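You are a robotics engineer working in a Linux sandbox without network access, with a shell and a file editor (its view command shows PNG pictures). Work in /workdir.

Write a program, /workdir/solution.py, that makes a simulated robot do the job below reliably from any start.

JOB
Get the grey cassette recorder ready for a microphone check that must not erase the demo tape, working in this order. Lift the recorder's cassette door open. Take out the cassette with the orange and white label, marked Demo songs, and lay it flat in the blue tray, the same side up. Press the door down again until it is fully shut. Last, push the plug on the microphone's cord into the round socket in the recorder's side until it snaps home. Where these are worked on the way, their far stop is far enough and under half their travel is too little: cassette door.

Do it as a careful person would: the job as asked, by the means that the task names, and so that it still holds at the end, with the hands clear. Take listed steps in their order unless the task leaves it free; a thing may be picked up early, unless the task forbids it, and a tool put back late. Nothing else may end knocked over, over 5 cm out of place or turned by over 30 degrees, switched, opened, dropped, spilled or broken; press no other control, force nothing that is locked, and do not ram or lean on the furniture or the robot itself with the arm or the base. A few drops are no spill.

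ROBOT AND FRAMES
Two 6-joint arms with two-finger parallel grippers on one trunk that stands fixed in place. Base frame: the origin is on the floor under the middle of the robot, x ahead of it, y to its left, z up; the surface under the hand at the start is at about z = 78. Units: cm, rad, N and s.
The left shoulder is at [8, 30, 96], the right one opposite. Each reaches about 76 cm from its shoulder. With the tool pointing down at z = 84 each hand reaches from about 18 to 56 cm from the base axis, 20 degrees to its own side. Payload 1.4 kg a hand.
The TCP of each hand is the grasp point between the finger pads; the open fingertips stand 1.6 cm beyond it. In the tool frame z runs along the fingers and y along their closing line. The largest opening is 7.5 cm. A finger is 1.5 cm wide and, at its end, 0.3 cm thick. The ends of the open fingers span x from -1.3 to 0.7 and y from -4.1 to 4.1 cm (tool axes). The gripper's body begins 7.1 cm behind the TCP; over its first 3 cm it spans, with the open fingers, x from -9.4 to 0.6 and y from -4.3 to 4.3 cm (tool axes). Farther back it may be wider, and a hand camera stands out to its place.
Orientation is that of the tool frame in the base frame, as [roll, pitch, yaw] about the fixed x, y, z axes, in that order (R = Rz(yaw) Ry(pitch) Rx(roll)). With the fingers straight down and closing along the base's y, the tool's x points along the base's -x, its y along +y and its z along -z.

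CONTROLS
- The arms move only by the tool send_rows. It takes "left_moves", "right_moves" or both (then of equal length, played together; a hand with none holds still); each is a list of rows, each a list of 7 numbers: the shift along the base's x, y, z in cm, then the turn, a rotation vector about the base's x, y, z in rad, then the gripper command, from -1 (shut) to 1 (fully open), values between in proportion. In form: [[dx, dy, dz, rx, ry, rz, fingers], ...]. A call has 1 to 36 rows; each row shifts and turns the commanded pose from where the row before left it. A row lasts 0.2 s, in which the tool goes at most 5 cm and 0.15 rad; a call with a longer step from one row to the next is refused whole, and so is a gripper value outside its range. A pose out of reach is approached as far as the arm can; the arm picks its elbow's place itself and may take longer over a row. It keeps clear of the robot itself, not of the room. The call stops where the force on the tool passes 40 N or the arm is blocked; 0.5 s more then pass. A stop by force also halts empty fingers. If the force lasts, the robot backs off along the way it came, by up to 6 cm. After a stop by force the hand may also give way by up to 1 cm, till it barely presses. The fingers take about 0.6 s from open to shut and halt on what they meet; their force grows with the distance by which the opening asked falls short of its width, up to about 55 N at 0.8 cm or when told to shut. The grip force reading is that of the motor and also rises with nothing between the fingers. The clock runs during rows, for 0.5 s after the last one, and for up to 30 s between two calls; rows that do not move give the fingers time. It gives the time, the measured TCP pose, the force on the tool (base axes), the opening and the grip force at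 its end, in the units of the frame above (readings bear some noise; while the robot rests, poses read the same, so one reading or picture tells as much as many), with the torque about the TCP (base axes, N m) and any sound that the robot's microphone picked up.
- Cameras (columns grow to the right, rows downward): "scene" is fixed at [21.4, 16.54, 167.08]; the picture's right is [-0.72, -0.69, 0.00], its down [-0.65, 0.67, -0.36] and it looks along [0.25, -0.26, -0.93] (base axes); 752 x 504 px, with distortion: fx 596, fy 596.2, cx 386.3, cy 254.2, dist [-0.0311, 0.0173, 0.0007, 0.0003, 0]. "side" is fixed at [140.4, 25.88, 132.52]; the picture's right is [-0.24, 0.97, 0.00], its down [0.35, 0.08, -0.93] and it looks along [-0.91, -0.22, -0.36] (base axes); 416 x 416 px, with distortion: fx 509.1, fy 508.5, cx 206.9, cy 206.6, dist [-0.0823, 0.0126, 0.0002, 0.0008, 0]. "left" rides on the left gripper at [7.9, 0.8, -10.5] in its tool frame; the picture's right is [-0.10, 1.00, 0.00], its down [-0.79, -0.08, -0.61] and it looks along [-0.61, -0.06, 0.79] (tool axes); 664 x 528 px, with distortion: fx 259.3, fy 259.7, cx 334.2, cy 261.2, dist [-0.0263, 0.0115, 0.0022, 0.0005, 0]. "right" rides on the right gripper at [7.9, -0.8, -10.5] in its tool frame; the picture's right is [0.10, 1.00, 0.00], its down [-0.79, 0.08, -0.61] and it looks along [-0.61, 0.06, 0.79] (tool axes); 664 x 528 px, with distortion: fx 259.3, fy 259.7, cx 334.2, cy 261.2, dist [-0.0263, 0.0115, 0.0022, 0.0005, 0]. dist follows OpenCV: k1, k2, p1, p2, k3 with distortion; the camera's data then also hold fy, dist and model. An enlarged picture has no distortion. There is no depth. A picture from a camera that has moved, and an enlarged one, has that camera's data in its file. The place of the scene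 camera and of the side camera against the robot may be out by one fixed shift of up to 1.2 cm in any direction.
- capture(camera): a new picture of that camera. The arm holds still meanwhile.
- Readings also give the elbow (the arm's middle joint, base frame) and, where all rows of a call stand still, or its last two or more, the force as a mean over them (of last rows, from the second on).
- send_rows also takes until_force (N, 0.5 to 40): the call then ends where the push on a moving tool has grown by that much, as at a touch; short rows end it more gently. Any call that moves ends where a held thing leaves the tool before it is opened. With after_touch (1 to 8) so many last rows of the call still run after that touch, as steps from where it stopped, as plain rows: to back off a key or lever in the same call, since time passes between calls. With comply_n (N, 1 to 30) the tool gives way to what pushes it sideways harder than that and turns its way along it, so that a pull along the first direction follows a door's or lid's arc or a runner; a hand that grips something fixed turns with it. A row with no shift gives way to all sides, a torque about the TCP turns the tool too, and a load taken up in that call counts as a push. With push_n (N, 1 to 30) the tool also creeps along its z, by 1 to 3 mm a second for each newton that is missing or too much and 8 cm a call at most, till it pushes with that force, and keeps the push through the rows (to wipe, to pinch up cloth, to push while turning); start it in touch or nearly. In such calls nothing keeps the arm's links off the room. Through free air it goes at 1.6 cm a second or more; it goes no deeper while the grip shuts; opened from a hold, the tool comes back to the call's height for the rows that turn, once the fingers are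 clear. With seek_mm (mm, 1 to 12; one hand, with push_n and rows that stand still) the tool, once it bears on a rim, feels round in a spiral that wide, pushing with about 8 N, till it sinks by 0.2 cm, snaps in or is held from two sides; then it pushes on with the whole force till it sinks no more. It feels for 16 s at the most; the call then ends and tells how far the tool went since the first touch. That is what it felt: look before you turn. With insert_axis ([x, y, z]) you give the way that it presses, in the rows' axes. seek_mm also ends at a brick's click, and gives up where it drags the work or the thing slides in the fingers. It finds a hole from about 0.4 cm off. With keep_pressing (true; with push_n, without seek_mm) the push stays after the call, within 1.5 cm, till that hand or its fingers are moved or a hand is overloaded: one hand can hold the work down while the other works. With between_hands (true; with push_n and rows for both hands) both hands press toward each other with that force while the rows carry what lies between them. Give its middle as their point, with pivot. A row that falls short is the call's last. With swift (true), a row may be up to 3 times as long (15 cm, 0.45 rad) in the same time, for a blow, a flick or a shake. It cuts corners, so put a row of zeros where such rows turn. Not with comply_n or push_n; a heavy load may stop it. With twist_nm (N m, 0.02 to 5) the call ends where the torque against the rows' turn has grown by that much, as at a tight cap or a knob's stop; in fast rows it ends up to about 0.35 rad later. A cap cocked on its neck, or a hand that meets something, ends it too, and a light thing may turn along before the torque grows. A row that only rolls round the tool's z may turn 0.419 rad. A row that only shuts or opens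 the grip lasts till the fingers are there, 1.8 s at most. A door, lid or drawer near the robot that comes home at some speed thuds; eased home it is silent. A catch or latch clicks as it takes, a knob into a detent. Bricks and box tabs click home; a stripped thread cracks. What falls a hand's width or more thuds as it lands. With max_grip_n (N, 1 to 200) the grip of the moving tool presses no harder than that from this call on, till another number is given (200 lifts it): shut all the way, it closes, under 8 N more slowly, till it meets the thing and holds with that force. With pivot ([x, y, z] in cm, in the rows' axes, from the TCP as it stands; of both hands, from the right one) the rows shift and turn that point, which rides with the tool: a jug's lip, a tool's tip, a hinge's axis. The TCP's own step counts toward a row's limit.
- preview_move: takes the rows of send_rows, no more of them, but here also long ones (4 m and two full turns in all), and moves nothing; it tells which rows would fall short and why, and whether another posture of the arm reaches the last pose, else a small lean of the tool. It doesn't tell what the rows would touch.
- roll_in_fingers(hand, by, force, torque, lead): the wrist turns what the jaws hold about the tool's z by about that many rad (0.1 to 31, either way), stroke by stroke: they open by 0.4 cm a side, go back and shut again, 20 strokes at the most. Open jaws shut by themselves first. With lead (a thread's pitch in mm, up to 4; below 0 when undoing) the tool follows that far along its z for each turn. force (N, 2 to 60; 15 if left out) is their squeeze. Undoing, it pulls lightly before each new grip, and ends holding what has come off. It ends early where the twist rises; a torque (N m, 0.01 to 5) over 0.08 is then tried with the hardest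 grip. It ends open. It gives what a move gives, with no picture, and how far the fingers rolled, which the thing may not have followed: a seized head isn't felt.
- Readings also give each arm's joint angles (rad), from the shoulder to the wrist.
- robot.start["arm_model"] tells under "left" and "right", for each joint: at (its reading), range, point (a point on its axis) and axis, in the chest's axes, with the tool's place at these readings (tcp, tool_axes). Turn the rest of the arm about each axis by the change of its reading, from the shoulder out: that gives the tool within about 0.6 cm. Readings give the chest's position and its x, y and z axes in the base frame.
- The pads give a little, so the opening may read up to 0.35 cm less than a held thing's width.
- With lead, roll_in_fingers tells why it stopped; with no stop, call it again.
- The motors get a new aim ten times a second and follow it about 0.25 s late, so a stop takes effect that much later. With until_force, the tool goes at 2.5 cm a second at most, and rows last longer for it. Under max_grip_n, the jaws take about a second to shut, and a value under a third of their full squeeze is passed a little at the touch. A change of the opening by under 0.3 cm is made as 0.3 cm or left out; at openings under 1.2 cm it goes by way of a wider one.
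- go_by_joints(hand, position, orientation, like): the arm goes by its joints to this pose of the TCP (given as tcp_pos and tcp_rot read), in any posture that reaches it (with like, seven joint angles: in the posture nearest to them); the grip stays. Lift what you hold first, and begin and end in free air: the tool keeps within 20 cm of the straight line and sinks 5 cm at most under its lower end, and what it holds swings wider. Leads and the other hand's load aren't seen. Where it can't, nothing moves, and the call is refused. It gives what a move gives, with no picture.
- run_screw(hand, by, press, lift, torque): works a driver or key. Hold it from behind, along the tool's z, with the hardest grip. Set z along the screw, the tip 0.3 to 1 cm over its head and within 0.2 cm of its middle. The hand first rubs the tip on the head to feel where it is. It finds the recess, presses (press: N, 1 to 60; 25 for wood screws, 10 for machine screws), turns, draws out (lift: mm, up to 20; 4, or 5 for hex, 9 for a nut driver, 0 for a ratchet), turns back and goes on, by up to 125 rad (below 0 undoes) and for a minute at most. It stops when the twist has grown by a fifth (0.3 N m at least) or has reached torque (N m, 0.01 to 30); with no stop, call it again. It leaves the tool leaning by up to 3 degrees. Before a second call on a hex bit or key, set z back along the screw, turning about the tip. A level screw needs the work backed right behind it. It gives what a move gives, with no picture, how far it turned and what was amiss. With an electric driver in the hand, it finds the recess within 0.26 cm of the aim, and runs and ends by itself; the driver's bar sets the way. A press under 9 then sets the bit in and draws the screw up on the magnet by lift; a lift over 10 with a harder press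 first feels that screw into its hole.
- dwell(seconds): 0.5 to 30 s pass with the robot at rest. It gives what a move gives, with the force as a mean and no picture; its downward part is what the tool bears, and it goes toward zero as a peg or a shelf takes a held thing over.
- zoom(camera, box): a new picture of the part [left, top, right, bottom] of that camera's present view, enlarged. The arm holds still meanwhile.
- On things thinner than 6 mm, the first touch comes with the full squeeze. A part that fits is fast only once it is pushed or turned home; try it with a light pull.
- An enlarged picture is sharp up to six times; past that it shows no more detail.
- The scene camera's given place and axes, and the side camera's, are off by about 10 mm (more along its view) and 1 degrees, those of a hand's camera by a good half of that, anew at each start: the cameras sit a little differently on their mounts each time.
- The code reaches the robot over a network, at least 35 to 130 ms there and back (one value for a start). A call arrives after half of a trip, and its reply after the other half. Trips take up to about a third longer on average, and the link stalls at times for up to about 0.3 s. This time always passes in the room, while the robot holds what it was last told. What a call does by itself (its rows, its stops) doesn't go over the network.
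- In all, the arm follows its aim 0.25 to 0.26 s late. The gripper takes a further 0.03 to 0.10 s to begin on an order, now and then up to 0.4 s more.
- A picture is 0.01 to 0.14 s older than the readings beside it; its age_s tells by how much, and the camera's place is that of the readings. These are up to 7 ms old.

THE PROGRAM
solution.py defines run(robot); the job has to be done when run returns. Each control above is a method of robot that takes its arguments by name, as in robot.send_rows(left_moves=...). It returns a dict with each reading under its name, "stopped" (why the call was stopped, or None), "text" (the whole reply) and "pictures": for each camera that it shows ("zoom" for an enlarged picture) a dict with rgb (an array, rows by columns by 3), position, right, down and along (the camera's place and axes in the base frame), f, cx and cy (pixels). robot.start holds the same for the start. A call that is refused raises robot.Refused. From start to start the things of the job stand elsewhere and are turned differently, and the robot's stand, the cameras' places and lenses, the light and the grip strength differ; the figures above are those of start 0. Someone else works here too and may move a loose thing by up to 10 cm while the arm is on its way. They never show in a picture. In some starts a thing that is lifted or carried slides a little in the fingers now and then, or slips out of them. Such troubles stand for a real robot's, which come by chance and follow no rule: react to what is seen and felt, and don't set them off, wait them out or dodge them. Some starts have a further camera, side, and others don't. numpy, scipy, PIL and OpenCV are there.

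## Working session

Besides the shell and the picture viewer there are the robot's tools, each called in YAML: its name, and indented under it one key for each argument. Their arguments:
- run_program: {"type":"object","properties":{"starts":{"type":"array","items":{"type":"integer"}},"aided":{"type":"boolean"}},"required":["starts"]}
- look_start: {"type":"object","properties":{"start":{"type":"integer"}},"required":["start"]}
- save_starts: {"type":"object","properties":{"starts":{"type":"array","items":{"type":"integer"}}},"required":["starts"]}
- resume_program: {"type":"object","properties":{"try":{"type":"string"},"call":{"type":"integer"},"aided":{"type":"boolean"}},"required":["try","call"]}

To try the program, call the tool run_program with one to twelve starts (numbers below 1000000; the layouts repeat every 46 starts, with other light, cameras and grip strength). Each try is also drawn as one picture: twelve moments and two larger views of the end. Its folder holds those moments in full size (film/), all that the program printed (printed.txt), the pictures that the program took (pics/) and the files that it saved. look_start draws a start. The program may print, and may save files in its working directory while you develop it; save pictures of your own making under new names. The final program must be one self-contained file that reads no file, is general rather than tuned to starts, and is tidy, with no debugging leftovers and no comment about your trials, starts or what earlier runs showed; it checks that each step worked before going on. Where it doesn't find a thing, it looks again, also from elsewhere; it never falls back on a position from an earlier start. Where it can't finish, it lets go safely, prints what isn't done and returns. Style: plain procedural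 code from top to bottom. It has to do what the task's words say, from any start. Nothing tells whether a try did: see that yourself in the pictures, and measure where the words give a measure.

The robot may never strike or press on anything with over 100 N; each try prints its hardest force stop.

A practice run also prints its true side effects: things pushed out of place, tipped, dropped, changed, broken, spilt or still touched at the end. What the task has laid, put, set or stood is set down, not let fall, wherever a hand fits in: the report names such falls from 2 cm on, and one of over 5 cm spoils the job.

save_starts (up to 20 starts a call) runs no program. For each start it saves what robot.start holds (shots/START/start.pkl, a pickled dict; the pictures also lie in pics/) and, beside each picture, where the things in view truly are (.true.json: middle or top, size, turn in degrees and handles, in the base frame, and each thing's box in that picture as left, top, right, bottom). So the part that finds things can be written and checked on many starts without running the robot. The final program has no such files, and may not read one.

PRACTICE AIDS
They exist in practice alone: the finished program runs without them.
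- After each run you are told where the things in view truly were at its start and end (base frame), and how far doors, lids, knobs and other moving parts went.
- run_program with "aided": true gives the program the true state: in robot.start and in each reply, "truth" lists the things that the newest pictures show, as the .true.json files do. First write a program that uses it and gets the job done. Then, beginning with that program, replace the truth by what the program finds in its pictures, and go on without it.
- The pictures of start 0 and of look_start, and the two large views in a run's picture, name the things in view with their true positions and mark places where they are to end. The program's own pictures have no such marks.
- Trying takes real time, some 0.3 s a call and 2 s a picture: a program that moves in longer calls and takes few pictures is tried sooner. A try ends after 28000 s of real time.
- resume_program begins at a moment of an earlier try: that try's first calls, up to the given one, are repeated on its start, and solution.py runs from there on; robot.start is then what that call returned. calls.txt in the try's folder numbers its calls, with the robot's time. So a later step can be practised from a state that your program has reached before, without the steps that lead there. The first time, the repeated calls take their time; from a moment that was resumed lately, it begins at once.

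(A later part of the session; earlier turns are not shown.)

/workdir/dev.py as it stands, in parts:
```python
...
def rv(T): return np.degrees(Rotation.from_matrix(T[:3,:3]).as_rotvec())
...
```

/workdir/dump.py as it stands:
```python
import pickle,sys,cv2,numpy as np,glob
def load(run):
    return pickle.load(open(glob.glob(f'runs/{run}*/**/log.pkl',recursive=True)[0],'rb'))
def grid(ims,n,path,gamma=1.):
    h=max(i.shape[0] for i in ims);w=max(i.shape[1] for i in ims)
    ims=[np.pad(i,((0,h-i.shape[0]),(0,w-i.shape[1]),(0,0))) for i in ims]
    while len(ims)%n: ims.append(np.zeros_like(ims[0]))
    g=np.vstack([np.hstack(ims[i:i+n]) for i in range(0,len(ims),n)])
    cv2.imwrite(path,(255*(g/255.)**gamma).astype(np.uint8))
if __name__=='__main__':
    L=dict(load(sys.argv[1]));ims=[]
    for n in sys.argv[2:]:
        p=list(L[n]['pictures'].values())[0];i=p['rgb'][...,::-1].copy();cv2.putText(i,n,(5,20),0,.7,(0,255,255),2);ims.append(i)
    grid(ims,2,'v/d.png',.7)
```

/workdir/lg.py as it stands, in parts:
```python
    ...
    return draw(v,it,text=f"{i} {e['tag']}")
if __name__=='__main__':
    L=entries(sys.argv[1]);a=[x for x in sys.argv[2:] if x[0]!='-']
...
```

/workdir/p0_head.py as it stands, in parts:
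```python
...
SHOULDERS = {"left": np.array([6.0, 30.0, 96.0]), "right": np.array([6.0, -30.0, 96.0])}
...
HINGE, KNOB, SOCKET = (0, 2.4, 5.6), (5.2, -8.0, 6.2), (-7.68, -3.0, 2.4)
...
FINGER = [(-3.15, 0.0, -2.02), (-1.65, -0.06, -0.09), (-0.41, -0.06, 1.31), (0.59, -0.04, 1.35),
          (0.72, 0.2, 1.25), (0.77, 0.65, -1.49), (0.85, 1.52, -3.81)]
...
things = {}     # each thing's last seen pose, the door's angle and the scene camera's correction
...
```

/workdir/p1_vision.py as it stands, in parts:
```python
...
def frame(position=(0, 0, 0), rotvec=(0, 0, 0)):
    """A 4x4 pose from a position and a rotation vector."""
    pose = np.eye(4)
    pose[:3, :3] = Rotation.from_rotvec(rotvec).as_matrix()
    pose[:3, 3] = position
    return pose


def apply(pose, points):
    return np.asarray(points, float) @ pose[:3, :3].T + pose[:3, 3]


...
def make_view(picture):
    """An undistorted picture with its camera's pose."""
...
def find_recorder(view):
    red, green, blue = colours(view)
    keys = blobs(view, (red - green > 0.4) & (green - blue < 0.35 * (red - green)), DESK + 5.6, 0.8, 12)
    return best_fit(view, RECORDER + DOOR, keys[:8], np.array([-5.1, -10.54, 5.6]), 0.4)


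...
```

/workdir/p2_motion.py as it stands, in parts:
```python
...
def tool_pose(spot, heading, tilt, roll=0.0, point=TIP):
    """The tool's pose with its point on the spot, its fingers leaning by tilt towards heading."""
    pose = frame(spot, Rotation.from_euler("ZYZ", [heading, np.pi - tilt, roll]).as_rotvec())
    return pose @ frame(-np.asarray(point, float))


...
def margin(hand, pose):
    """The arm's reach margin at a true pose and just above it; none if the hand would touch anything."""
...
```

View /workdir/runs/015_start13/film.png

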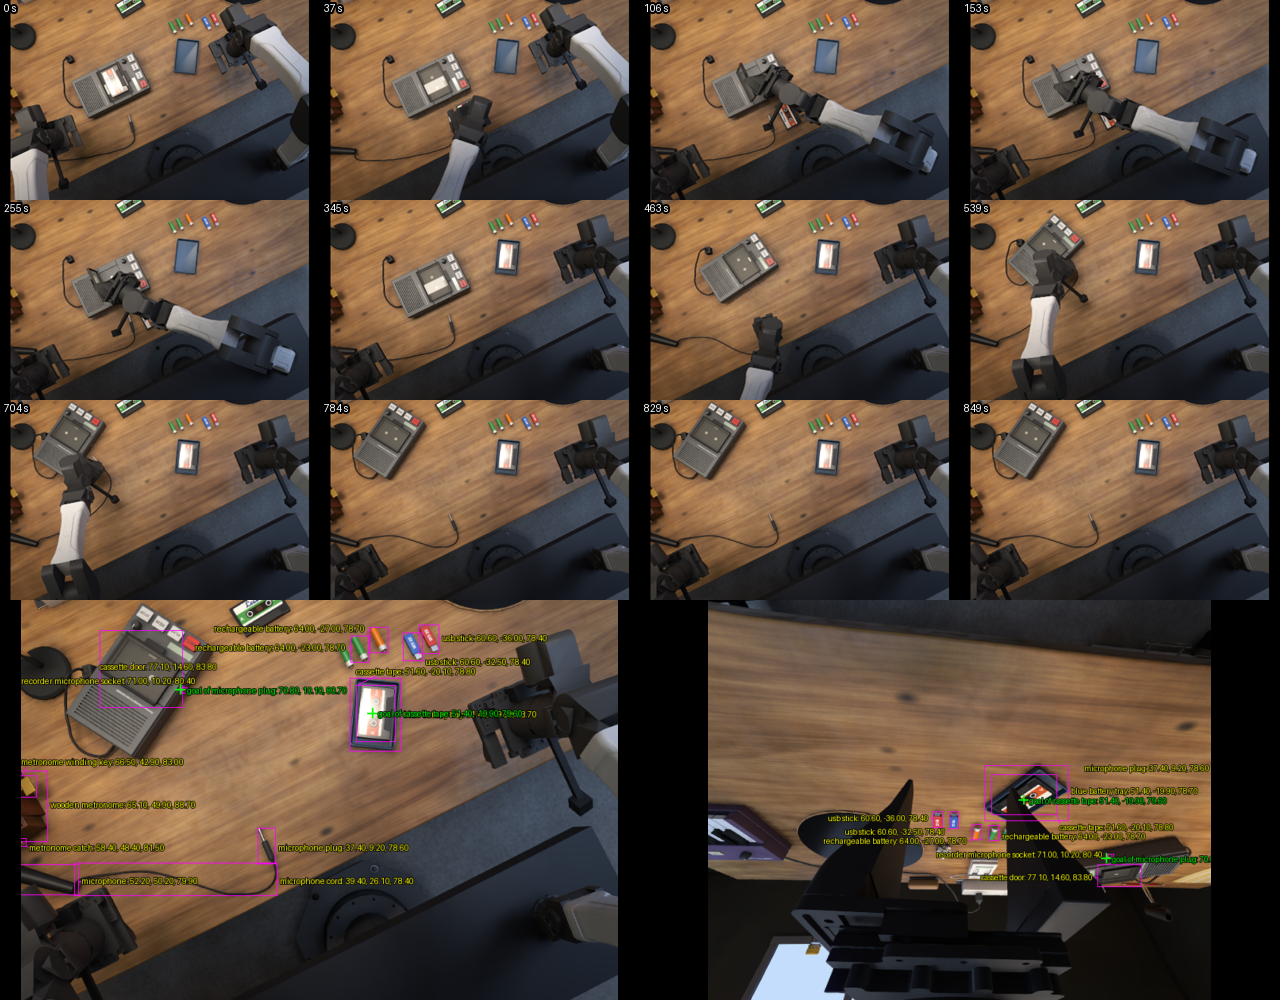

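```bash
cd /workdir; cat dev.py; cat t13.py; python3 lg.py 015_start13 62:125 -f | cut -c1-200 | sed 's/l:\([0-9.]*\)\[[^]]*\] r:/r:/' | head -70
```

```text
import pickle,glob,time,json,sys
for _f in ("p0_head","p1_vision","p2_motion","p3_look","p4_job"): exec(open(f"/workdir/{_f}.py").read())
things.update({"scene camera": np.eye(4), "door": 0.0})
for _h in SHOULDERS: arms[_h] = {"shift": np.zeros(3), "turn": np.eye(3), "mount": np.eye(4), "grip": 1.0, "out": False}
def note(*a): pass
from dump import load,grid
from summ import things as truth
np.set_printoptions(precision=2,suppress=True,linewidth=170)
def draw(view,items,scale=1,text=''):
    im=(255*(view['image'][...,::-1]/255)**.75).astype(np.uint8).copy()
    im[view['free']==0]//=2
    im=cv2.resize(im,None,fx=scale,fy=scale,interpolation=cv2.INTER_CUBIC if scale>=1 else cv2.INTER_AREA)
    for parts,pose,col in items:
        e=parts(view,pose) if callable(parts) else outline(view,parts,pose,4)
        if len(e[0])==0: continue
        for u in edge_pixels(view,e,pose)[0]:
            if np.abs(u).max()<5000: cv2.circle(im,tuple(np.round(((u+.5)*scale-.5)*16).astype(int)),14,col,-1,cv2.LINE_AA,4)
    cv2.putText(im,text,(5,18),0,.6,(0,255,255),2)
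    return im
def tcp(r,h):
    T=np.eye(4);T[:3,:3]=Rotation.from_euler('xyz',r[h+'_tcp_rot']).as_matrix();T[:3,3]=r[h+'_tcp_pos'];return T
def rv(T): return np.degrees(Rotation.from_matrix(T[:3,:3]).as_rotvec())
def placed(parts,T,tint=True):
    return [(apply(T,m),h,r,t if tint else None) for m,h,r,t in parts]
from dev import *
tall={}
for s in range(36):
    for t in truth(s):
        c=t['centre'];sz=t.get('size',[0,0,0]);top=c[2]+sz[2]/2-78
        if top>4.2 and 'recorder' not in t['name'] and 'cassette' not in t['name'] and c[0]<72 and abs(c[1])<50: tall.setdefault(t['name'],[]).append((round(c[0]),round(c[1]),round(top),round(max(sz[:2]))))
for n,v in tall.items(): print(n,len(v),sorted(set(v),key=lambda a:a[0]+abs(a[1]))[:4])
print({tuple(np.round(pickle.load(open(f'shots/{s}/start.pkl','rb'))['left_tcp_pos'])) for s in range(36)})
def lever(R,angle,spot,roll,t0,t1,hd):
    things['recorder']=R
    tilt=np.interp(angle,radians([8,45]),radians([t0,t1]))
    return tool_pose(apply(door_pose(angle),spot),radians(hd),tilt,radians(roll),np.add(TIP,(0,-1.5,0)))
F=np.array(FINGER+[(-0.41,.2,1.25),(-1.65,.35,-.09),(-3.15,.55,-2.02),(-6.2,.8,-4.6),(-6.2,0,-4.6)])+[0,1.5,0];F[:,1]*=-1
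F=np.vstack([np.linspace(a,b,12) for a in F for b in F])
def dist(P,c,h): return norm(np.maximum(np.abs(P-c)-h,0),axis=1).min()
for roll,t0,hd in((90,56,26),(75,52,26),(75,56,26),(70,56,26),(75,56,20),(65,56,26)):
    o=f'{roll} {t0} {hd}: '
    for spot in((-3.0,-6.9,5.38),(-1.4,-6.55,5.38)):
        P=apply(lever(np.eye(4),0,spot,roll,t0,75,hd),F)
        o+=f' plate {P[:,2].min()-5:.2f} keys {dist(P,(0,-10.54,5),(7,1.04,.67)):.2f} door {dist(P,(0,-1.75,5.5),(6,4.37,.5)):.2f} |'
    o+=' reach '
    for r in [(54,15),(59,15),(64,0),(64,10),(69,5)]:
        o+=f" {min(reach_margin('right',lever(frame((*r,78)),radians(a),(-1.2,-6.55,5.5),roll,t0,75,hd)) for a in range(0,101,5)):.1f}"
    print(o)
62 t245.8 MISS  right [-0.77 -0.53 -1.42] [-1.3  0.9 -0.1] r:3.01[-7.0, -3.1, 1.9] 
63 t249.9 MISS  right [-0.39 -0.57 -1.05] [-0.4 -0.1  0.1] r:3.01[-6.8, -2.2, 2.1] 
64 t252.4 MISS  right [-1.1   3.23  4.72] [ 5.2 -3.   4.4] r:3.04[0.0, 0.3, 3.8] 
65 t258.7 MISS  right [0.02 0.23 0.73] [ 1.3 -0.8  0.1] r:3.04[0.7, 0.8, 0.4] 
66 t259.9 look right [53.77  9.73 78.01] y0.2 0.63 [ 0.13 -0.04 -0.  ] [ 0.   0.1 -0. ] r:3.04[6.2, 4.3, -3.1] 
67 t264.7 angle  0.88 97 [34 39 38 55 50 40 39 37 39 45 74 31 64] r:3.04[-2.3, 0.6, -0.8] 
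68 t264.7 door right [53.89  6.84 86.66] y0.2 r:3.04[-2.3, 0.6, -0.8] 
69 t264.7 door scene [53.89  6.84 86.66] y0.2 r:3.04[-2.3, 0.6, -0.8] 
70 t264.7 STEP lay the cassette in the tray   r:3.04[-2.3, 0.6, -0.8] 
71 t264.7 tray scene [ 51.78 -20.    77.82] y-32.8 0.90 r:3.04[-2.3, 0.6, -0.8] 
72 t264.7 in tray  [-23.21  11.63  -0.5 ] [-0.2 -1.1 35.1] r:3.04[-2.3, 0.6, -0.8] 
73 t264.7 plan  right 15.00 r:3.04[-2.3, 0.6, -0.8] 
74 t270.1 look right [53.7  10.13 77.74] y1.4 0.75 [-0.05  0.02  0.22] [-0.3 -0.3 -1.2] r:7.45[-3.5, -6.2, -0.2] 
75 t270.1 cassette right [38.55  2.35 78.52] y2.2 0.84 r:7.45[-3.5, -6.2, -0.2] 
76 t273.0 cassette near right [38.61  2.24 78.5 ] y2.0 0.85 [-0.06  0.11  0.01] [ 0.  -0.3  0.2] r:7.45[1.2, -0.5, 2.0] 
77 t280.4 glide  [-0.05 -0.12  0.09] [-0.1  0.1 -0.1] 0 r:7.45[1.0, 0.8, 1.6] 
78 t290.0 cassette held right [ 51.07 -19.92  84.96] y-33.1 0.85 [-0.01 -0.02  0.06] [-0.2 -0.  -0.5] r:6.32[-9.0, -2.6, -2.0] 
79 t290.0 tray right [ 51.86 -20.25  77.91] y-32.2 0.65 r:6.32[-9.0, -2.6, -2.0] 
80 t294.6 cassette held right [ 51.81 -20.22  81.95] y-33.3 0.73 [-0.05  0.03  0.01] [ 0.1 -0.1 -0. ] r:6.32[-5.4, -1.0, 0.2] 
81 t294.6 tray near right [ 52.04 -20.4   77.91] y-32.4 0.51 [-0.18  0.15 -0.01] [-0.   0.   0.2] r:6.32[-5.4, -1.0, 0.2] 
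82 t305.6 glide  [-0.02 -0.   -0.38] [ 0.1  0.  -0. ] 0.55 r:6.32[3.4, 2.3, 5.4] 
83 t312.3 look right [53.58  9.61 77.86] y0.6 0.42 [0.06 0.17 0.24] [-0.2 -0.1 -0.4] r:6.73[6.1, 1.4, -1.0] 
84 t312.3 cassette right [ 51.49 -20.38  78.85] y-31.6 0.74 r:6.73[6.1, 1.4, -1.0] 
85 t312.3 tray right [ 51.43 -20.24  77.97] y-31.2 0.82 r:6.73[6.1, 1.4, -1.0] 
86 t312.3 in tray  [ 0.12 -0.09  0.18] [-0.5 -0.5 -0.4] r:6.73[6.1, 1.4, -1.0] 
87 t312.3 STEP shut the door   r:6.73[6.1, 1.4, -1.0] 
88 t319.5 look left [53.68  8.15 78.08] y-1.6 0.75 [-0.32  0.72  0.16] [ 1.8 -0.6  1.8] r:6.73[2.6, 0.0, 1.0] 
89 t330.7 TEXT  heard: click ['heard'] r:6.73[2.9, 0.0, 0.1] 
90 t336.9 glide  [-0.37  0.19 -0.83] [0.8 1.4 0. ] 1.40 r:6.73[2.2, 0.2, 0.8] 
91 t340.4 look left [53.64 10.26 77.9 ] y0.4 0.65 [ 0.08 -0.41  0.08] [-0.4 -0.5 -0.3] r:6.73[2.7, 0.6, 0.3] 
92 t344.4 angle  1.22 0 [122  74  68  79  61  52  48  48  49  43  66  27  50] r:6.73[1.7, 0.3, 0.7] 
93 t344.4 door left [53.88  9.7  78.  ] y0.2 r:6.73[1.7, 0.3, 0.7] 
94 t344.4 door scene [53.88  9.7  78.  ] y0.2 r:6.73[1.7, 0.3, 0.7] 
95 t344.4 STEP plug the microphone in   r:6.73[1.7, 0.3, 0.7] 
96 t344.4 plug scene [37.08  9.76 78.6 ] y-9.6 0.61 r:6.73[1.7, 0.3, 0.7] 
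97 t349.0 look left [53.97 10.06 78.17] y0.6 0.72 [ 0.08 -0.15  0.08] [-0.3  0.8 -0.5] r:6.73[2.6, -0.8, -0.2] 
98 t349.0 plug left [37.33  9.68 78.6 ] y-9.4 0.72 r:6.73[2.6, -0.8, -0.2] 
99 t351.8 plug near left [37.35  9.7  78.6 ] y-9.4 0.62 [-0.03 -0.02  0.  ] [ 0.  0. -0.] r:6.73[2.3, -0.3, 0.4] 
100 t358.7 glide  [-0.04 -0.01  0.11] [-0.   0.1  0. ] 0 r:6.73[1.3, 0.0, 0.3] 
101 t365.4 socket left [53.91  9.58 78.19] y0.2 0.38 [ 0.04 -0.12  0.19] [-0. -0. -0.] r:6.73[2.1, -0.4, 0.6] 
102 t367.5 look left [53.79  9.32 78.05] y-0.7 0.67 [ 0.05  0.12 -0.2 ] [ 0.2 -0.5  0.9] r:6.73[2.2, -0.2, 0.5] 
103 t371.4 socket left [53.92  9.97 78.09] y0.2 0.43 [0.05 0.27 0.09] [-0. -0. -0.] r:6.73[1.6, -0.8, 0.6] 
104 t371.4 pin left [39.79  6.7  80.22] y1.0 0.34 [ 0.02 -0.    0.01] [ 0.  -1.8  0. ] r:6.73[1.6, -0.8, 0.6] 
105 t377.3 glide  [-0.18 -0.08 -0.04] [-0.  -0.2 -0.1] 0 r:6.73[1.8, 0.0, -0.2] 
106 t395.6 TEXT  the left tool went since the first touch: [0.28, 0.21, -0.07] ['the left tool went since the first touch'] r:6.73[1.7, 0.1, 0.2] 
107 t395.6 seek  [ 1.11  0.   -1.  ] [3.  5.4 0.5] r:6.73[1.7, 0.1, 0.2] 
108 t405.0 TEXT  the left tool went since the first touch: [7.39, -0.26, -0.03] ['the left tool went since the first touch'] r:6.73[0.7, -0.3, -0.3] 
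109 t405.0 seek  [ 8.61 -0.26 -1.05] [4.2 0.8 3.7] r:6.73[0.7, -0.3, -0.3] 
110 t450.2 glide  [-0.04  0.01 -0.08] [ 0.1  0.2 -0.1] 0.09 r:6.73[1.1, -0.4, -0.8] 
111 t451.1 look left [53.9  10.17 79.07] y0.9 0.33 [-0.03 -0.44 -1.06] [ 1.4  0.3 -0.8] r:6.73[0.5, 0.1, -0.7] 
112 t454.5 socket left [53.86  9.21 77.75] y0.2 0.19 [-0.01 -0.49 -0.26] [ 0.  0. -0.] r:6.73[0.4, -0.7, 0.1] 
113 t456.6 look left [54.77  7.28 79.75] y-1.9 0.38 [-0.71  1.57 -1.37] [2.3 1.4 2.1] r:6.73[0.6, -0.1, 0.0] 
114 t460.0 socket left [53.86  8.98 77.87] y0.2 0.24 [-0.01 -0.72 -0.13] [-0. -0. -0.] r:6.73[0.8, 0.6, -0.1] 
115 t470.1 glide  [0.05 0.01 0.11] [-0.1 -0.2 -0.1] 0 r:6.73[1.0, 0.1, -0.3] 
116 t478.4 recorder scene [61.61 10.99 78.17] y8.1 0.71 r:6.73[0.2, 0.1, 0.3] 
117 t478.4 STEP plug the microphone in   r:6.73[0.2, 0.1, 0.3] 
118 t478.4 plug scene [36.84  9.91 78.6 ] y-2.6 0.66 r:6.73[0.2, 0.1, 0.3] 
119 t486.6 look left [61.66 11.34 77.95] y9.1 0.67 [0.06 0.09 0.32] [-0.1  0.6 -1. ] r:6.73[1.0, 0.7, 0.2] 
120 t486.6 plug left [37.19  9.83 78.6 ] y-2.2 0.66 r:6.73[1.0, 0.7, 0.2] 
121 t490.0 plug near left [37.23  9.81 78.6 ] y-2.1 0.59 [-0.04  0.02  0.  ] [ 0.   0.  -0.1] r:6.73[0.2, -0.5, -0.6] 
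122 t496.6 glide  [ 0.11 -0.05 -0.  ] [-0. -0.  0.] 0 r:6.73[0.2, -0.9, 0.5] 
123 t508.9 MISS  left [-0.09  0.01  0.01] [-0.3 -0.3 -0.2] r:6.73[0.1, 0.6, -0.2] 
124 t508.9 socket left [61.68 10.64 78.33] y8.1 0.49 [ 0.07 -0.35  0.33] [0. 0. 0.] r:6.73[0.1, 0.6, -0.2] 
```

```bash
cd /workdir; ls runs/015_start13/film; python3 -c "
import cv2,glob,numpy as np
f=sorted(glob.glob('runs/015_start13/film/*'))
ims=[cv2.imread(x) for x in f[2:5]]
print([i.shape for i in ims])
o=[cv2.resize(i[110:330,150:400],None,fx=2.4,fy=2.4,interpolation=cv2.INTER_CUBIC) for i in ims]
o=np.hstack(o);o=(255*(o/255.)**.7).astype(np.uint8);cv2.imwrite('v/d.png',o)
"; awk '$2>84 && $2<117' runs/015_start13/calls.txt | tr '\n' ';'; cat runs/015_start13/printed.txt | head -30
```

```text
00_0s.png
01_37s.png
02_106s.png
03_153s.png
04_255s.png
05_345s.png
06_463s.png
07_539s.png
08_704s.png
09_784s.png
10_829s.png
11_849s.png
[(400, 640, 3), (400, 640, 3), (400, 640, 3)]
85 84.5 s send_rows;86 85.5 s send_rows;87 86.3 s send_rows;88 87.0 s send_rows;89 87.8 s send_rows;90 88.6 s send_rows;91 89.4 s send_rows;92 90.1 s send_rows;93 90.9 s send_rows;94 91.7 s send_rows;95 92.4 s send_rows;96 93.2 s send_rows;97 94.2 s send_rows;98 95.1 s send_rows;99 96.1 s send_rows;100 96.8 s send_rows;101 97.8 s send_rows;102 98.8 s send_rows;103 99.6 s send_rows;104 100.4 s send_rows;105 101.4 s send_rows;106 102.2 s send_rows;107 103.0 s send_rows;108 103.8 s send_rows;109 104.8 s send_rows;110 105.5 s send_rows;111 106.3 s send_rows;112 107.1 s send_rows;113 107.9 s send_rows;114 108.8 s send_rows;115 109.6 s send_rows;116 110.5 s send_rows;117 111.3 s send_rows;118 112.1 s send_rows;119 113.0 s send_rows;120 113.8 s send_rows;121 114.8 s send_rows;122 116.0 s send_rows;123 116.0 s capture;Stopped: several attempts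 failed. Not done: plug the microphone in.
```

View /workdir/v/d.png

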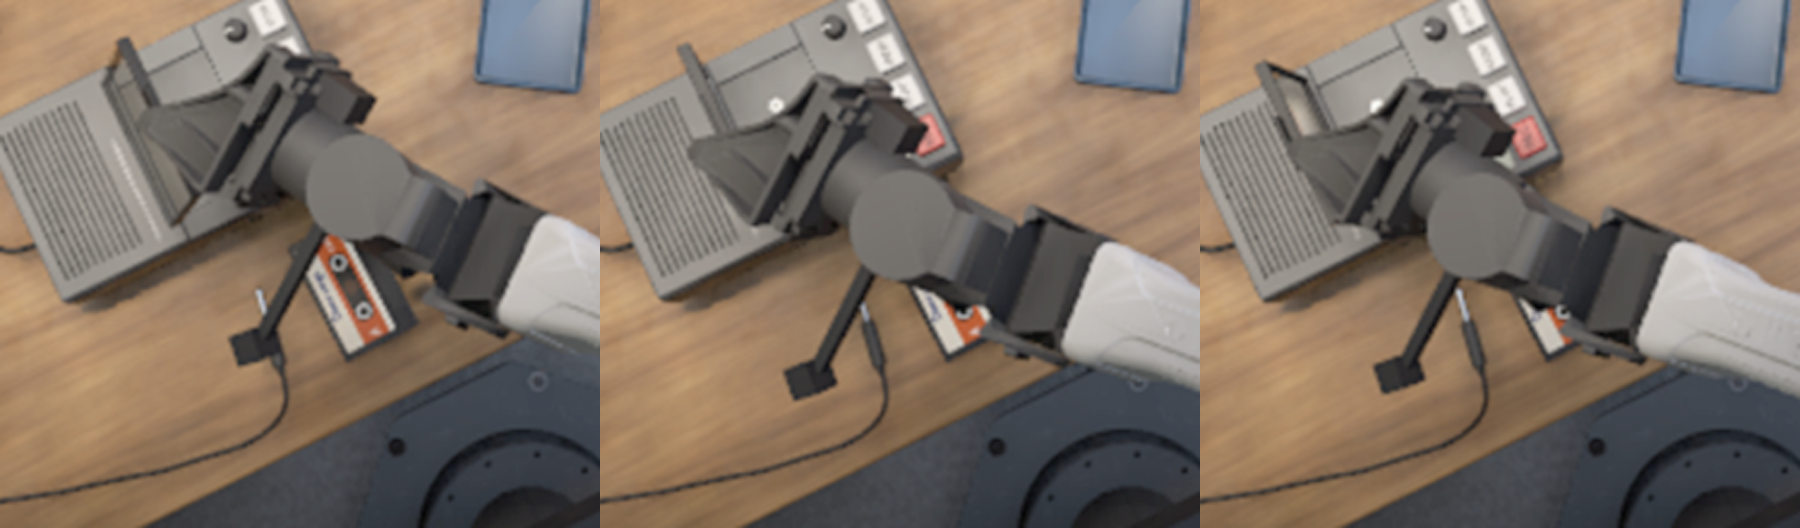

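```bash
cd /workdir
cat > t15.py <<'E'
from dev import *
from scipy.spatial import cKDTree
def cloud(hand,pose,w):
    P=[];R=[]
    F=np.array(FINGER+[(-3.15,.55,-2.02),(-7.5,1.5,-6),(0.8,2.0,-7)])+[0,w/2,0]
    for s in(1,-1):
        for a in F:
            for b in F: P+=list(np.linspace(a,b,4)*[1,s,1])
    P+=[(x,y,z) for x in np.linspace(-9.4,.6,9) for y in np.linspace(-4.3,4.3,7) for z in(-7.1,-8.6,-10.1)]
    R=[0]*len(P)
    for z in np.linspace(-11,-16.6,5): P.append((-4.4,0,z));R.append(3.4)
    for t in np.linspace(0,1,6): P.append((8.7*t,0,-11-1.7*t));R.append(1+t)
    P=list(apply(pose,P));wr=P[-7];d=(SHOULDERS[hand]-wr)*[1,1,0];d/=norm(d)
    for t in np.linspace(0,15,7): P.append(wr+t*d+[0,0,.3*t]);R.append(4)
    return np.array(P),np.array(R)
def clear(a,b):
    return (norm(a[0][:,None]-b[0][None],axis=2)-a[1][:,None]-b[1][None]).min()
recs=[(54,10),(54,15),(59,10),(59,15),(64,0),(64,10),(69,5)]
if __name__=='__main__':
  for r in recs:
    things['recorder']=frame((*r,78));print(r)
    for lt,lr in((35,.5),(35,.7),(42,.8)):
        grip=tool_pose((-.3,0,-.42),0,radians(lt))
        Ls=[things['recorder']@frame(SOCKET)@frame((d-4.3,0,0),(-lr,0,0))@grip for d in(-2.2,2.8)]
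        L=[cloud('left',p,1.1) for p in Ls];res=[]
        for x,hd,t,ro in product((-4.5,-2,1,4),(30,40,50,60),(40,50,57,64),(-40,-20,0,20,40)):
            p=tool_pose((r[0]+x,r[1]-4.3,84),radians(hd),radians(t),radians(ro));m=margin('right',p)
            if m>1.5:
                c=cloud('right',p,0.3);res.append((round(min(clear(c,l) for l in L),1),round(m,1),x,hd,t,ro))
        print('  ',lt,lr,[round(margin('left',p),1) for p in Ls],str(sorted(res)[::-1][:3]).replace('np.float64',''))
E
time python3 t15.py | sed 's/np.float64//g'
```

```text
(54, 10)
   35 0.5 [(6.4), (8.4)] [((9.0), (7.4), 4, 60, 64, 40), ((8.5), (7.9), 4, 60, 64, 20), ((8.4), (5.3), 4, 60, 57, 40)]
   35 0.7 [(5.5), (7.6)] [((10.4), (5.3), 4, 60, 57, 40), ((10.1), (7.9), 4, 60, 64, 20), ((10.1), (7.4), 4, 60, 64, 40)]
   42 0.8 [(4.2), (6.2)] [((11.3), (2.9), 4, 60, 50, 40), ((11.1), (3.2), 4, 60, 50, 20), ((11.0), (5.7), 4, 60, 57, 20)]
(54, 15)
   35 0.5 [(5.6), (7.7)] [((9.0), (5.3), 4, 60, 64, 40), ((8.5), (5.6), 4, 60, 64, 20), ((8.4), (3.1), 4, 60, 57, 40)]
   35 0.7 [(4.9), (7.0)] [((10.4), (3.1), 4, 60, 57, 40), ((10.1), (5.6), 4, 60, 64, 20), ((10.1), (5.3), 4, 60, 64, 40)]
   42 0.8 [(3.6), (5.7)] [((11.0), (3.4), 4, 60, 57, 20), ((10.7), (5.6), 4, 60, 64, 20), ((10.7), (3.1), 4, 60, 57, 40)]
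(59, 10)
   35 0.5 [(8.4), (10.6)] [((9.0), (2.8), 4, 60, 64, 40), ((8.5), (3.3), 4, 60, 64, 20), ((7.7), (4.9), 4, 50, 64, 40)]
   35 0.7 [(7.6), (9.8)] [((10.1), (3.3), 4, 60, 64, 20), ((10.1), (2.8), 4, 60, 64, 40), ((8.9), (4.2), 4, 60, 64, 0)]
   42 0.8 [(6.2), (8.4)] [((10.7), (3.3), 4, 60, 64, 20), ((10.4), (2.0), 4, 60, 57, 0), ((10.2), (4.2), 4, 60, 64, 0)]
(59, 15)
   35 0.5 [(7.7), (9.9)] [((7.7), (2.7), 4, 50, 64, 40), ((7.6), (3.5), 1, 60, 64, 40), ((7.4), (2.8), 4, 50, 64, 20)]
   35 0.7 [(7.0), (9.3)] [((8.9), (2.0), 4, 60, 64, 0), ((8.8), (2.8), 4, 50, 64, 20), ((8.7), (3.5), 1, 60, 64, 40)]
   42 0.8 [(5.7), (7.9)] [((10.2), (2.0), 4, 60, 64, 0), ((9.5), (2.8), 4, 50, 64, 20), ((9.3), (3.5), 1, 60, 64, 40)]
(64, 0)
   35 0.5 [(13.0), (9.1)] [((7.7), (3.0), 4, 50, 64, 40), ((7.6), (3.4), 1, 60, 64, 40), ((7.4), (3.6), 4, 50, 64, 20)]
   35 0.7 [(11.8), (11.4)] [((8.9), (2.5), 4, 60, 64, 0), ((8.8), (3.6), 4, 50, 64, 20), ((8.7), (3.4), 1, 60, 64, 40)]
   42 0.8 [(9.2), (10.4)] [((10.2), (2.5), 4, 60, 64, 0), ((9.5), (3.6), 4, 50, 64, 20), ((9.3), (3.4), 1, 60, 64, 40)]
(64, 10)
   35 0.5 [(10.6), (13.1)] [((7.1), (1.5), 1, 60, 64, 20), ((6.4), (3.0), 1, 50, 64, 40), ((6.3), (1.8), 4, 40, 64, 20)]
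   35 0.7 [(9.8), (11.7)] [((8.5), (1.5), 1, 60, 64, 20), ((8.0), (3.0), 1, 50, 64, 40), ((7.9), (2.4), 1, 60, 64, 0)]
   42 0.8 [(8.4), (9.8)] [((9.1), (1.5), 1, 60, 64, 20), ((8.9), (2.4), 1, 60, 64, 0), ((8.4), (3.3), 1, 50, 64, 20)]
(69, 5)
   35 0.5 [(11.4), (6.8)] [((5.2), (2.8), -2, 50, 64, 40), ((5.2), (1.8), 1, 40, 64, 40), ((5.1), (2.2), -2, 60, 64, 0)]
   35 0.7 [(12.5), (8.7)] [((6.4), (1.9), 1, 40, 64, 20), ((6.2), (2.2), -2, 60, 64, 0), ((6.0), (2.8), -2, 50, 64, 40)]
   42 0.8 [(10.0), (11.4)] [((7.3), (1.9), 1, 40, 64, 20), ((6.7), (3.5), -2, 60, 64, -20), ((6.7), (2.8), -2, 50, 64, 40)]
real	5m38.751s
user	4m53.504s
sys	0m41.997s
```

```bash
cd /workdir; python3 lg.py 015_start13 101 103 104 124; cp v/d.png v/e.png; python3 lg.py 015_start13 25 66 -n
```

```text
(no output)
```

View /workdir/v/e.png

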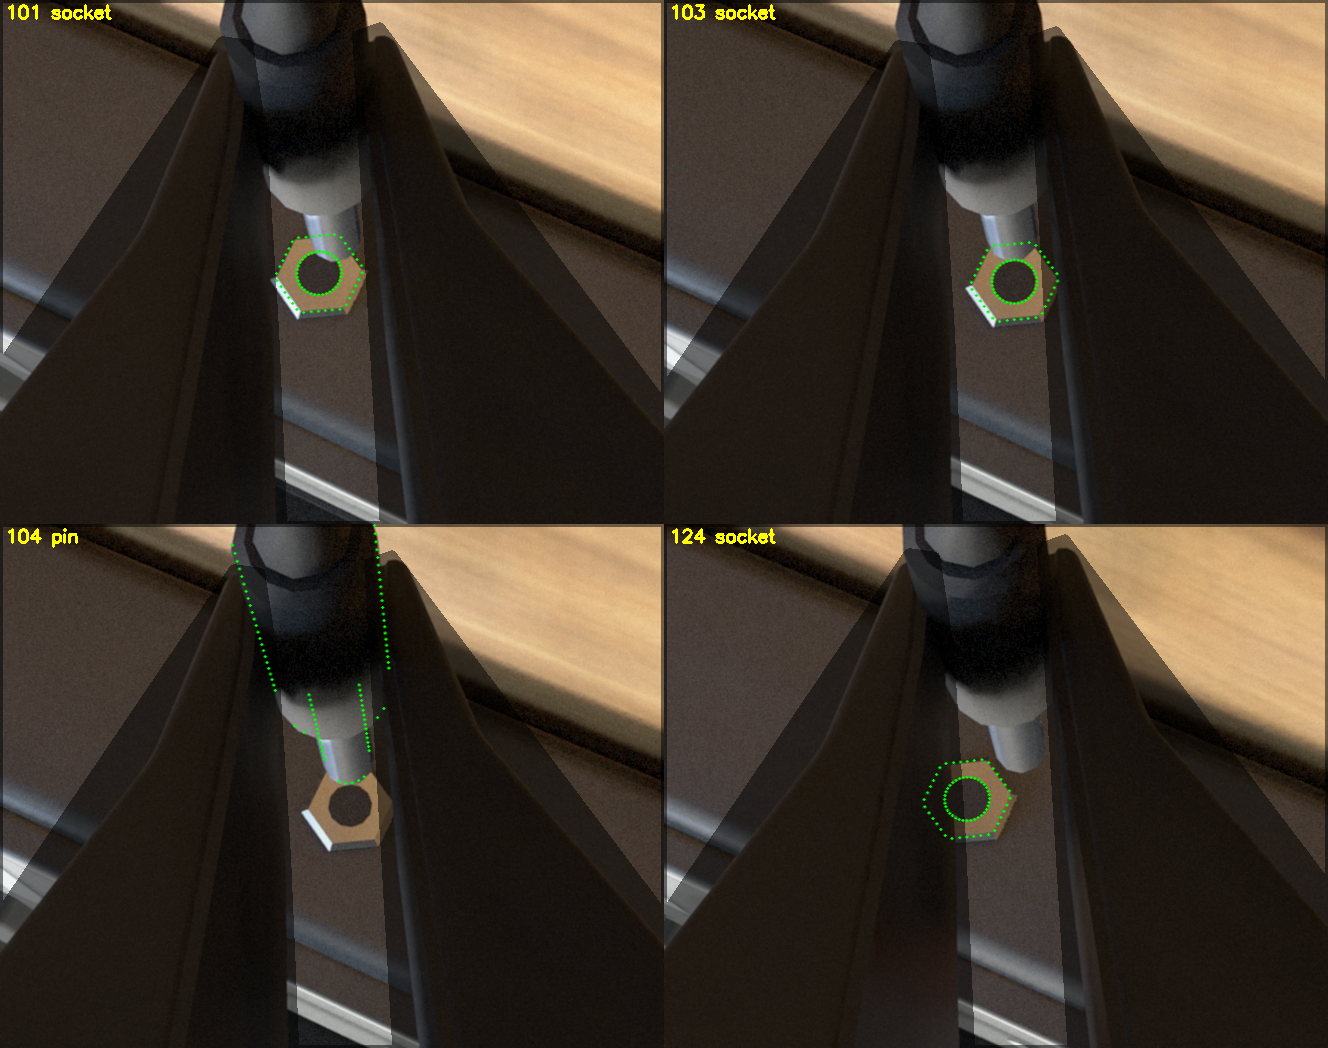

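View /workdir/v/d.png

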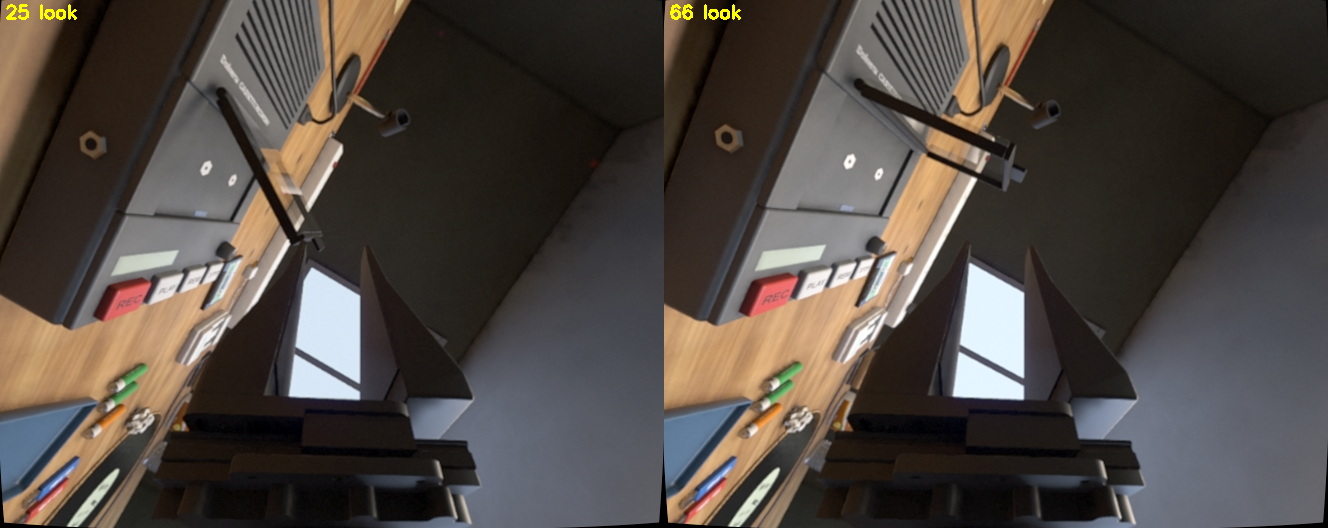

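```bash
cd /workdir; python3 lg.py 015_start23 0:26 -f | cut -c1-220; python3 lg.py 015_start23 6 8 9 12
```

```text
0 t0.8 fingers left [39.83 30.06 89.09] y179.9 0.87 l:7.49[0.5, -0.1, 0.8] r:7.49[-0.2, 0.6, 0.9] 
1 t2.6 fingers right [ 39.57 -29.7   88.55] y-179.6 0.86 l:7.49[0.2, 0.6, -0.1] r:7.49[-0.8, 1.1, 0.2] 
2 t2.6 recorder scene [68.12  1.18 80.15] y-0.1 0.73 l:7.49[0.2, 0.6, -0.1] r:7.49[-0.8, 1.1, 0.2] 
3 t2.6 STEP clear the door   l:7.49[0.2, 0.6, -0.1] r:7.49[-0.8, 1.1, 0.2] 
4 t2.6 cassette scene [66.37 -0.81 84.52] y-80.5 0.88 l:7.49[0.2, 0.6, -0.1] r:7.49[-0.8, 1.1, 0.2] 
5 t2.6 plan   l:7.49[0.2, 0.6, -0.1] r:7.49[-0.8, 1.1, 0.2] 
6 t2.6 turn  [66.12 -0.81 84.52] y-40.5 right 6.50 65.00 [66.37 -0.81 84.52] y-80.5 l:7.49[0.2, 0.6, -0.1] r:7.49[-0.8, 1.1, 0.2] 
7 t19.2 look right [68.85  4.92 77.67] y-0.3 0.52 [-1.   -3.92  0.14] [ 0.6 -1.1  0.2] l:7.49[-0.9, 0.8, 0.3] r:7.49[-2.9, -3.2, 0.0] 
8 t19.2 cassette right [66.66 -0.63 84.43] y-80.8 0.78 l:7.49[-0.9, 0.8, 0.3] r:7.49[-2.9, -3.2, 0.0] 
9 t29.5 glide  [-0.13 -0.13 -0.67] [-0.5  0.9  0.1] 0.52 l:7.49[-0.3, -0.3, -0.4] r:6.50[-1.6, -1.6, 2.7] 
10 t30.9 turning right [-0.62 -1.04  0.05] [-1.5  1.5 30.5] l:7.49[0.0, -0.2, 0.1] r:6.50[6.3, 4.8, 0.1] 
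11 t32.5 turning right [-0.41 -0.97  0.08] [-1.5  1.6 20.6] l:7.49[0.2, 0.1, -0.5] r:6.50[6.0, 4.5, 0.2] 
12 t34.1 turning right [-0.24 -0.39  0.09] [-1.   2.3 10. ] l:7.49[0.7, -0.3, 0.2] r:6.50[-5.8, -2.1, 1.4] 
13 t35.6 turning right [0.35 0.2  0.04] [ 0.2  2.1 -0.1] l:7.49[-0.7, -0.1, 0.0] r:6.50[-7.5, -3.2, 1.4] 
14 t42.9 recorder scene [68.08  1.16 78.05] y-0.2 0.73 l:7.49[0.0, 0.0, -0.5] r:6.50[6.2, 1.9, 1.4] 
15 t42.9 STEP clear the door   l:7.49[0.0, 0.0, -0.5] r:6.50[6.2, 1.9, 1.4] 
16 t42.9 cassette scene [66.36 -0.84 84.46] y-80.4 0.88 l:7.49[0.0, 0.0, -0.5] r:6.50[6.2, 1.9, 1.4] 
17 t42.9 plan   l:7.49[0.0, 0.0, -0.5] r:6.50[6.2, 1.9, 1.4] 
18 t42.9 turn  [66.08 -0.83 84.46] y-40.4 right 6.50 65.00 [66.36 -0.84 84.46] y-80.4 l:7.49[0.0, 0.0, -0.5] r:6.50[6.2, 1.9, 1.4] 
19 t56.6 look right [68.17  1.22 78.06] y0.3 0.54 [-0.18  0.01 -0.07] [-0.1 -0.2 -0.5] l:7.49[0.5, -1.1, -0.9] r:7.49[-10.1, -6.9, -0.2] 
20 t56.6 cassette right [66.37 -0.83 84.49] y-80.9 0.86 l:7.49[0.5, -1.1, -0.9] r:7.49[-10.1, -6.9, -0.2] 
21 t66.7 glide  [ 0.1   0.06 -1.34] [ 0.2 -0.1 -0.1] 0.69 l:7.49[1.0, 0.9, 0.1] r:6.50[-10.2, -5.9, 0.1] 
22 t68.2 turning right [-0.09 -0.55 -0.15] [ 0.3 -0.6 30.7] l:7.49[0.0, 0.6, -0.2] r:6.50[11.4, 7.6, -1.4] 
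23 t69.8 turning right [-0.04 -0.36 -0.11] [ 0.3 -0.6 20.6] l:7.49[-0.5, 0.3, -0.8] r:6.50[6.5, 4.2, -2.0] 
24 t71.4 turning right [ 0.06 -0.25 -0.5 ] [ 0.4 -0.2 10.2] l:7.49[0.9, 0.5, 0.4] r:6.50[-11.1, -4.4, -0.4] 
25 t72.9 turning right [-0.31 -0.13 -2.24] [-0.2  1.6 -0.1] l:7.49[-0.2, 0.7, 0.5] r:6.50[-5.0, -1.9, 1.7] Traceback (most recent call last):
  File "/workdir/lg.py", line 31, in <module>
    else: grid([picture(int(i),L[int(i)]) for i in a],2,'v/d.png')
                ~~~~~~~^^^^^^^^^^^^^^^^^^
  File "/workdir/lg.py", line 19, in picture
    v=e['view'];t=e['tag'].split()[0];P=e['pose'];it=[]
      ~^^^^^^^^
KeyError: 'view'
```

View /workdir/v/d.png

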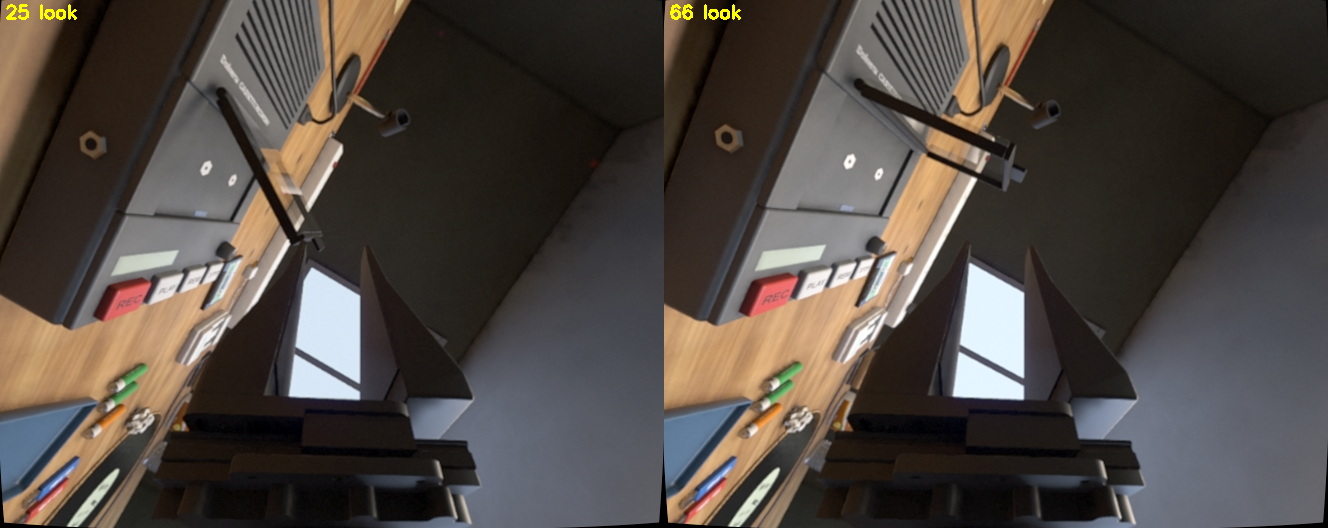

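```bash
cd /workdir; cat > t16.py <<'E'
from dev import *
for s in range(36):
    st=pickle.load(open(f'shots/{s}/start.pkl','rb'));v=make_view(st['pictures']['scene'])
    p,su=find_recorder(v)
    T=[t for t in truth(s) if t['name'].endswith('recorder')][0]
    print(s,np.round(T['centre'][:2]),(p[:3,3]-[*T['centre'][:2],78]).round(1),rv(p).round(1),round(su,2),end=' | ' if s%2==0 else '\n')
E
time timeout 500 python3 t16.py
```

```text
0 [54. 10.] [2.2 0.1 1.3] [-0.2 -0.1  1.1] 0.72 | 1 [54. 10.] [0.4 0.4 0.5] [-0.  -0.   0.4] 0.67
2 [54. 15.] [-1.   1.7  2.2] [ 0.6 -0.3 -0.1] 0.66 | Traceback (most recent call last):
  File "/workdir/t16.py", line 5, in <module>
    T=[t for t in truth(s) if t['name'].endswith('recorder')][0]
      ~~~~~~~~~~~~~~~~~~~~~~~~~~~~~~~~~~~~~~~~~~~~~~~~~~~~~~~^^^
IndexError: list index out of range

real	0m17.255s
user	0m17.216s
sys	0m0.161s
```

```bash
cd /workdir; cat > t16.py <<'E'
from dev import *
for s in range(36):
    st=pickle.load(open(f'shots/{s}/start.pkl','rb'));v=make_view(st['pictures']['scene'])
    p,su=find_recorder(v)
    T=[t for t in truth(s) if 'recorder' in t['name'] and 'cassette' in t['name']][0]
    print(s,np.round(T['centre'][:2]),(p[:3,3]-[*T['centre'][:2],78]).round(1),rv(p).round(1),round(su,2),end=' | ' if s%2==0 else '\n')
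E
python3 -c "
from dev import *
print({t['name'] for s in range(36) for t in truth(s) if 'recorder' in t['name']})"; time timeout 500 python3 t16.py
```

```text
{'recorder stop button', 'recorder play button', 'recorder rewind button', 'recorder record button', 'recorder volume knob', 'recorder mains cord', 'cassette recorder', 'recorder microphone socket'}
0 [54. 10.] [2.2 0.1 1.3] [-0.2 -0.1  1.1] 0.72 | 1 [54. 10.] [0.4 0.4 0.5] [-0.  -0.   0.4] 0.67
2 [54. 15.] [-1.   1.7  2.2] [ 0.6 -0.3 -0.1] 0.66 | Traceback (most recent call last):
  File "/workdir/t16.py", line 5, in <module>
    T=[t for t in truth(s) if 'recorder' in t['name'] and 'cassette' in t['name']][0]
      ~~~~~~~~~~~~~~~~~~~~~~~~~~~~~~~~~~~~~~~~~~~~~~~~~~~~~~~~~~~~~~~~~~~~~~~~~~~~^^^
IndexError: list index out of range

real	0m16.982s
user	0m17.010s
sys	0m0.122s
```

```bash
cd /workdir; python3 -c "
from dev import *
print([(t['name'],t['centre']) for t in truth(3) if 'recorder' in t['name'] or 'cassette' in t['name']])"
cat > t16.py <<'E'
from dev import *
for s in range(36):
    st=pickle.load(open(f'shots/{s}/start.pkl','rb'));v=make_view(st['pictures']['scene'])
    p,su=find_recorder(v)
    D={t['name']:np.array(t['centre'][:2]) for t in truth(s)}
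    c=D['cassette recorder'] if 'cassette recorder' in D else D['recorder play button']+[1.7,10.5]
    print(s,np.round(c),(p[:3,3]-[*c,78]).round(1),rv(p).round(1),round(su,2),end=' | ' if s%2==0 else '\n')
E
time timeout 500 python3 t16.py
```

```text
[('cassette door', [64.0, -2.4, 83.8]), ('cassette tape', [64.0, -2.0, 84.5]), ('recorder microphone socket', [56.5, -3.0, 80.4]), ('recorder record button', [58.9, -10.6, 83.2]), ('recorder play button', [62.3, -10.6, 83.2]), ('recorder rewind button', [65.7, -10.6, 83.2]), ('recorder mains cord', [70.9, 14.1, 81.5]), ('recorder stop button', [69.1, -10.6, 83.2])]
0 [54. 10.] [2.2 0.1 1.3] [-0.2 -0.1  1.1] 0.72 | 1 [54. 10.] [0.4 0.4 0.5] [-0.  -0.   0.4] 0.67
2 [54. 15.] [-1.   1.7  2.2] [ 0.6 -0.3 -0.1] 0.66 | 3 [64. -0.] [ 1.1 -0.1  1. ] [ 0.  -0.3  0.6] 0.61
4 [64. 10.] [1.5 1.  0.2] [-0.  -0.2  0.2] 0.7 | 5 [64. 10.] [0.3 0.4 2. ] [-0.1 -0.4  0.7] 0.56
6 [59. 10.] [-0.6  0.   0.7] [ 0.3 -0.2  1. ] 0.65 | 7 [64. 10.] [1.1 1.8 0.3] [ 0.1 -0.1  0.6] 0.76
8 [59. 10.] [2.7 1.4 1.7] [ 0.9 -0.5  0.8] 0.7 | 9 [69.  5.] [-0.1 -1.   1.6] [ 0.4 -0.   0.1] 0.74
10 [59. 10.] [0.8 0.4 0.8] [-0.   0.1  0.7] 0.71 | 11 [54. 10.] [-0.9 -0.  -0.1] [-0.2 -0.1 -0.5] 0.76
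12 [59. 10.] [ 1.4  0.9 -0.5] [-0.   0.  -0.6] 0.72 | 13 [54. 10.] [-0.1 -0.3  0.8] [ 0.3 -0.   0.2] 0.77
14 [69.  5.] [ 0.9 -1.7  0.3] [-0.4 -0.  -0.5] 0.71 | 15 [54. 10.] [-1.7  0.5  0.2] [0.1 0.  0.5] 0.74
16 [59. 10.] [ 0.5  0.7 -0.2] [-0.2  0.  -0.8] 0.7 | 17 [64. 10.] [-1.2  1.2 -0.4] [-0.   0.5 -0.2] 0.74
18 [59. 15.] [0.3 2.1 0.9] [ 0.6 -0.1 -0.2] 0.72 | 19 [64. 10.] [ 0.5 -0.   0.7] [ 0.4 -0.3  0.3] 0.74
20 [69.  5.] [-1.2  2.   1.2] [ 0.3  0.  -0.5] 0.76 | 21 [59. 10.] [ 0.4 -0.7  2. ] [ 0.4 -0.2 -1. ] 0.71
22 [59. 10.] [-1.1  0.5 -0.5] [-0.   0.1  0.1] 0.78 | 23 [69.  5.] [-0.5 -3.7  1.5] [-0.1 -0.1  0.4] 0.68
24 [59. 15.] [ 2.5 -0.   0.7] [ 0.2 -0.3  0.2] 0.73 | 25 [59. 10.] [ 0.4  0.4 -0.1] [-0.1 -0.1  0.3] 0.68
26 [64. 10.] [-0.4  1.5  0.6] [ 0.5  0.  -0.2] 0.78 | 27 [64. 10.] [ 0.7 -0.2  2.1] [ 0.   0.  -0.5] 0.71
28 [59. 10.] [1.4 0.  1.4] [ 0.5 -0.5  1.8] 0.73 | 29 [54. 10.] [ 0.9  0.3 -0.4] [-0.2 -0.1  0.3] 0.74
30 [54. 10.] [-0.6 -0.9  0.5] [ 0.1  0.  -1. ] 0.76 | 31 [54. 10.] [0.4 0.5 0.8] [-0.2 -0.2 -0.4] 0.44
32 [64. 10.] [ 1.1 -0.1  1. ] [ 0.3 -0.3 -0. ] 0.72 | 33 [64. 10.] [-1.3 -0.4 -0.2] [-0.2  0.6 -0.9] 0.71
34 [59. 15.] [1.6 0.4 0.8] [ 0.2 -0.1 -0.3] 0.72 | 35 [64. 10.] [1.5 0.9 2.2] [ 0.6 -0.4 -0.2] 0.67
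real	2m3.241s
user	2m1.922s
sys	0m0.841s
```

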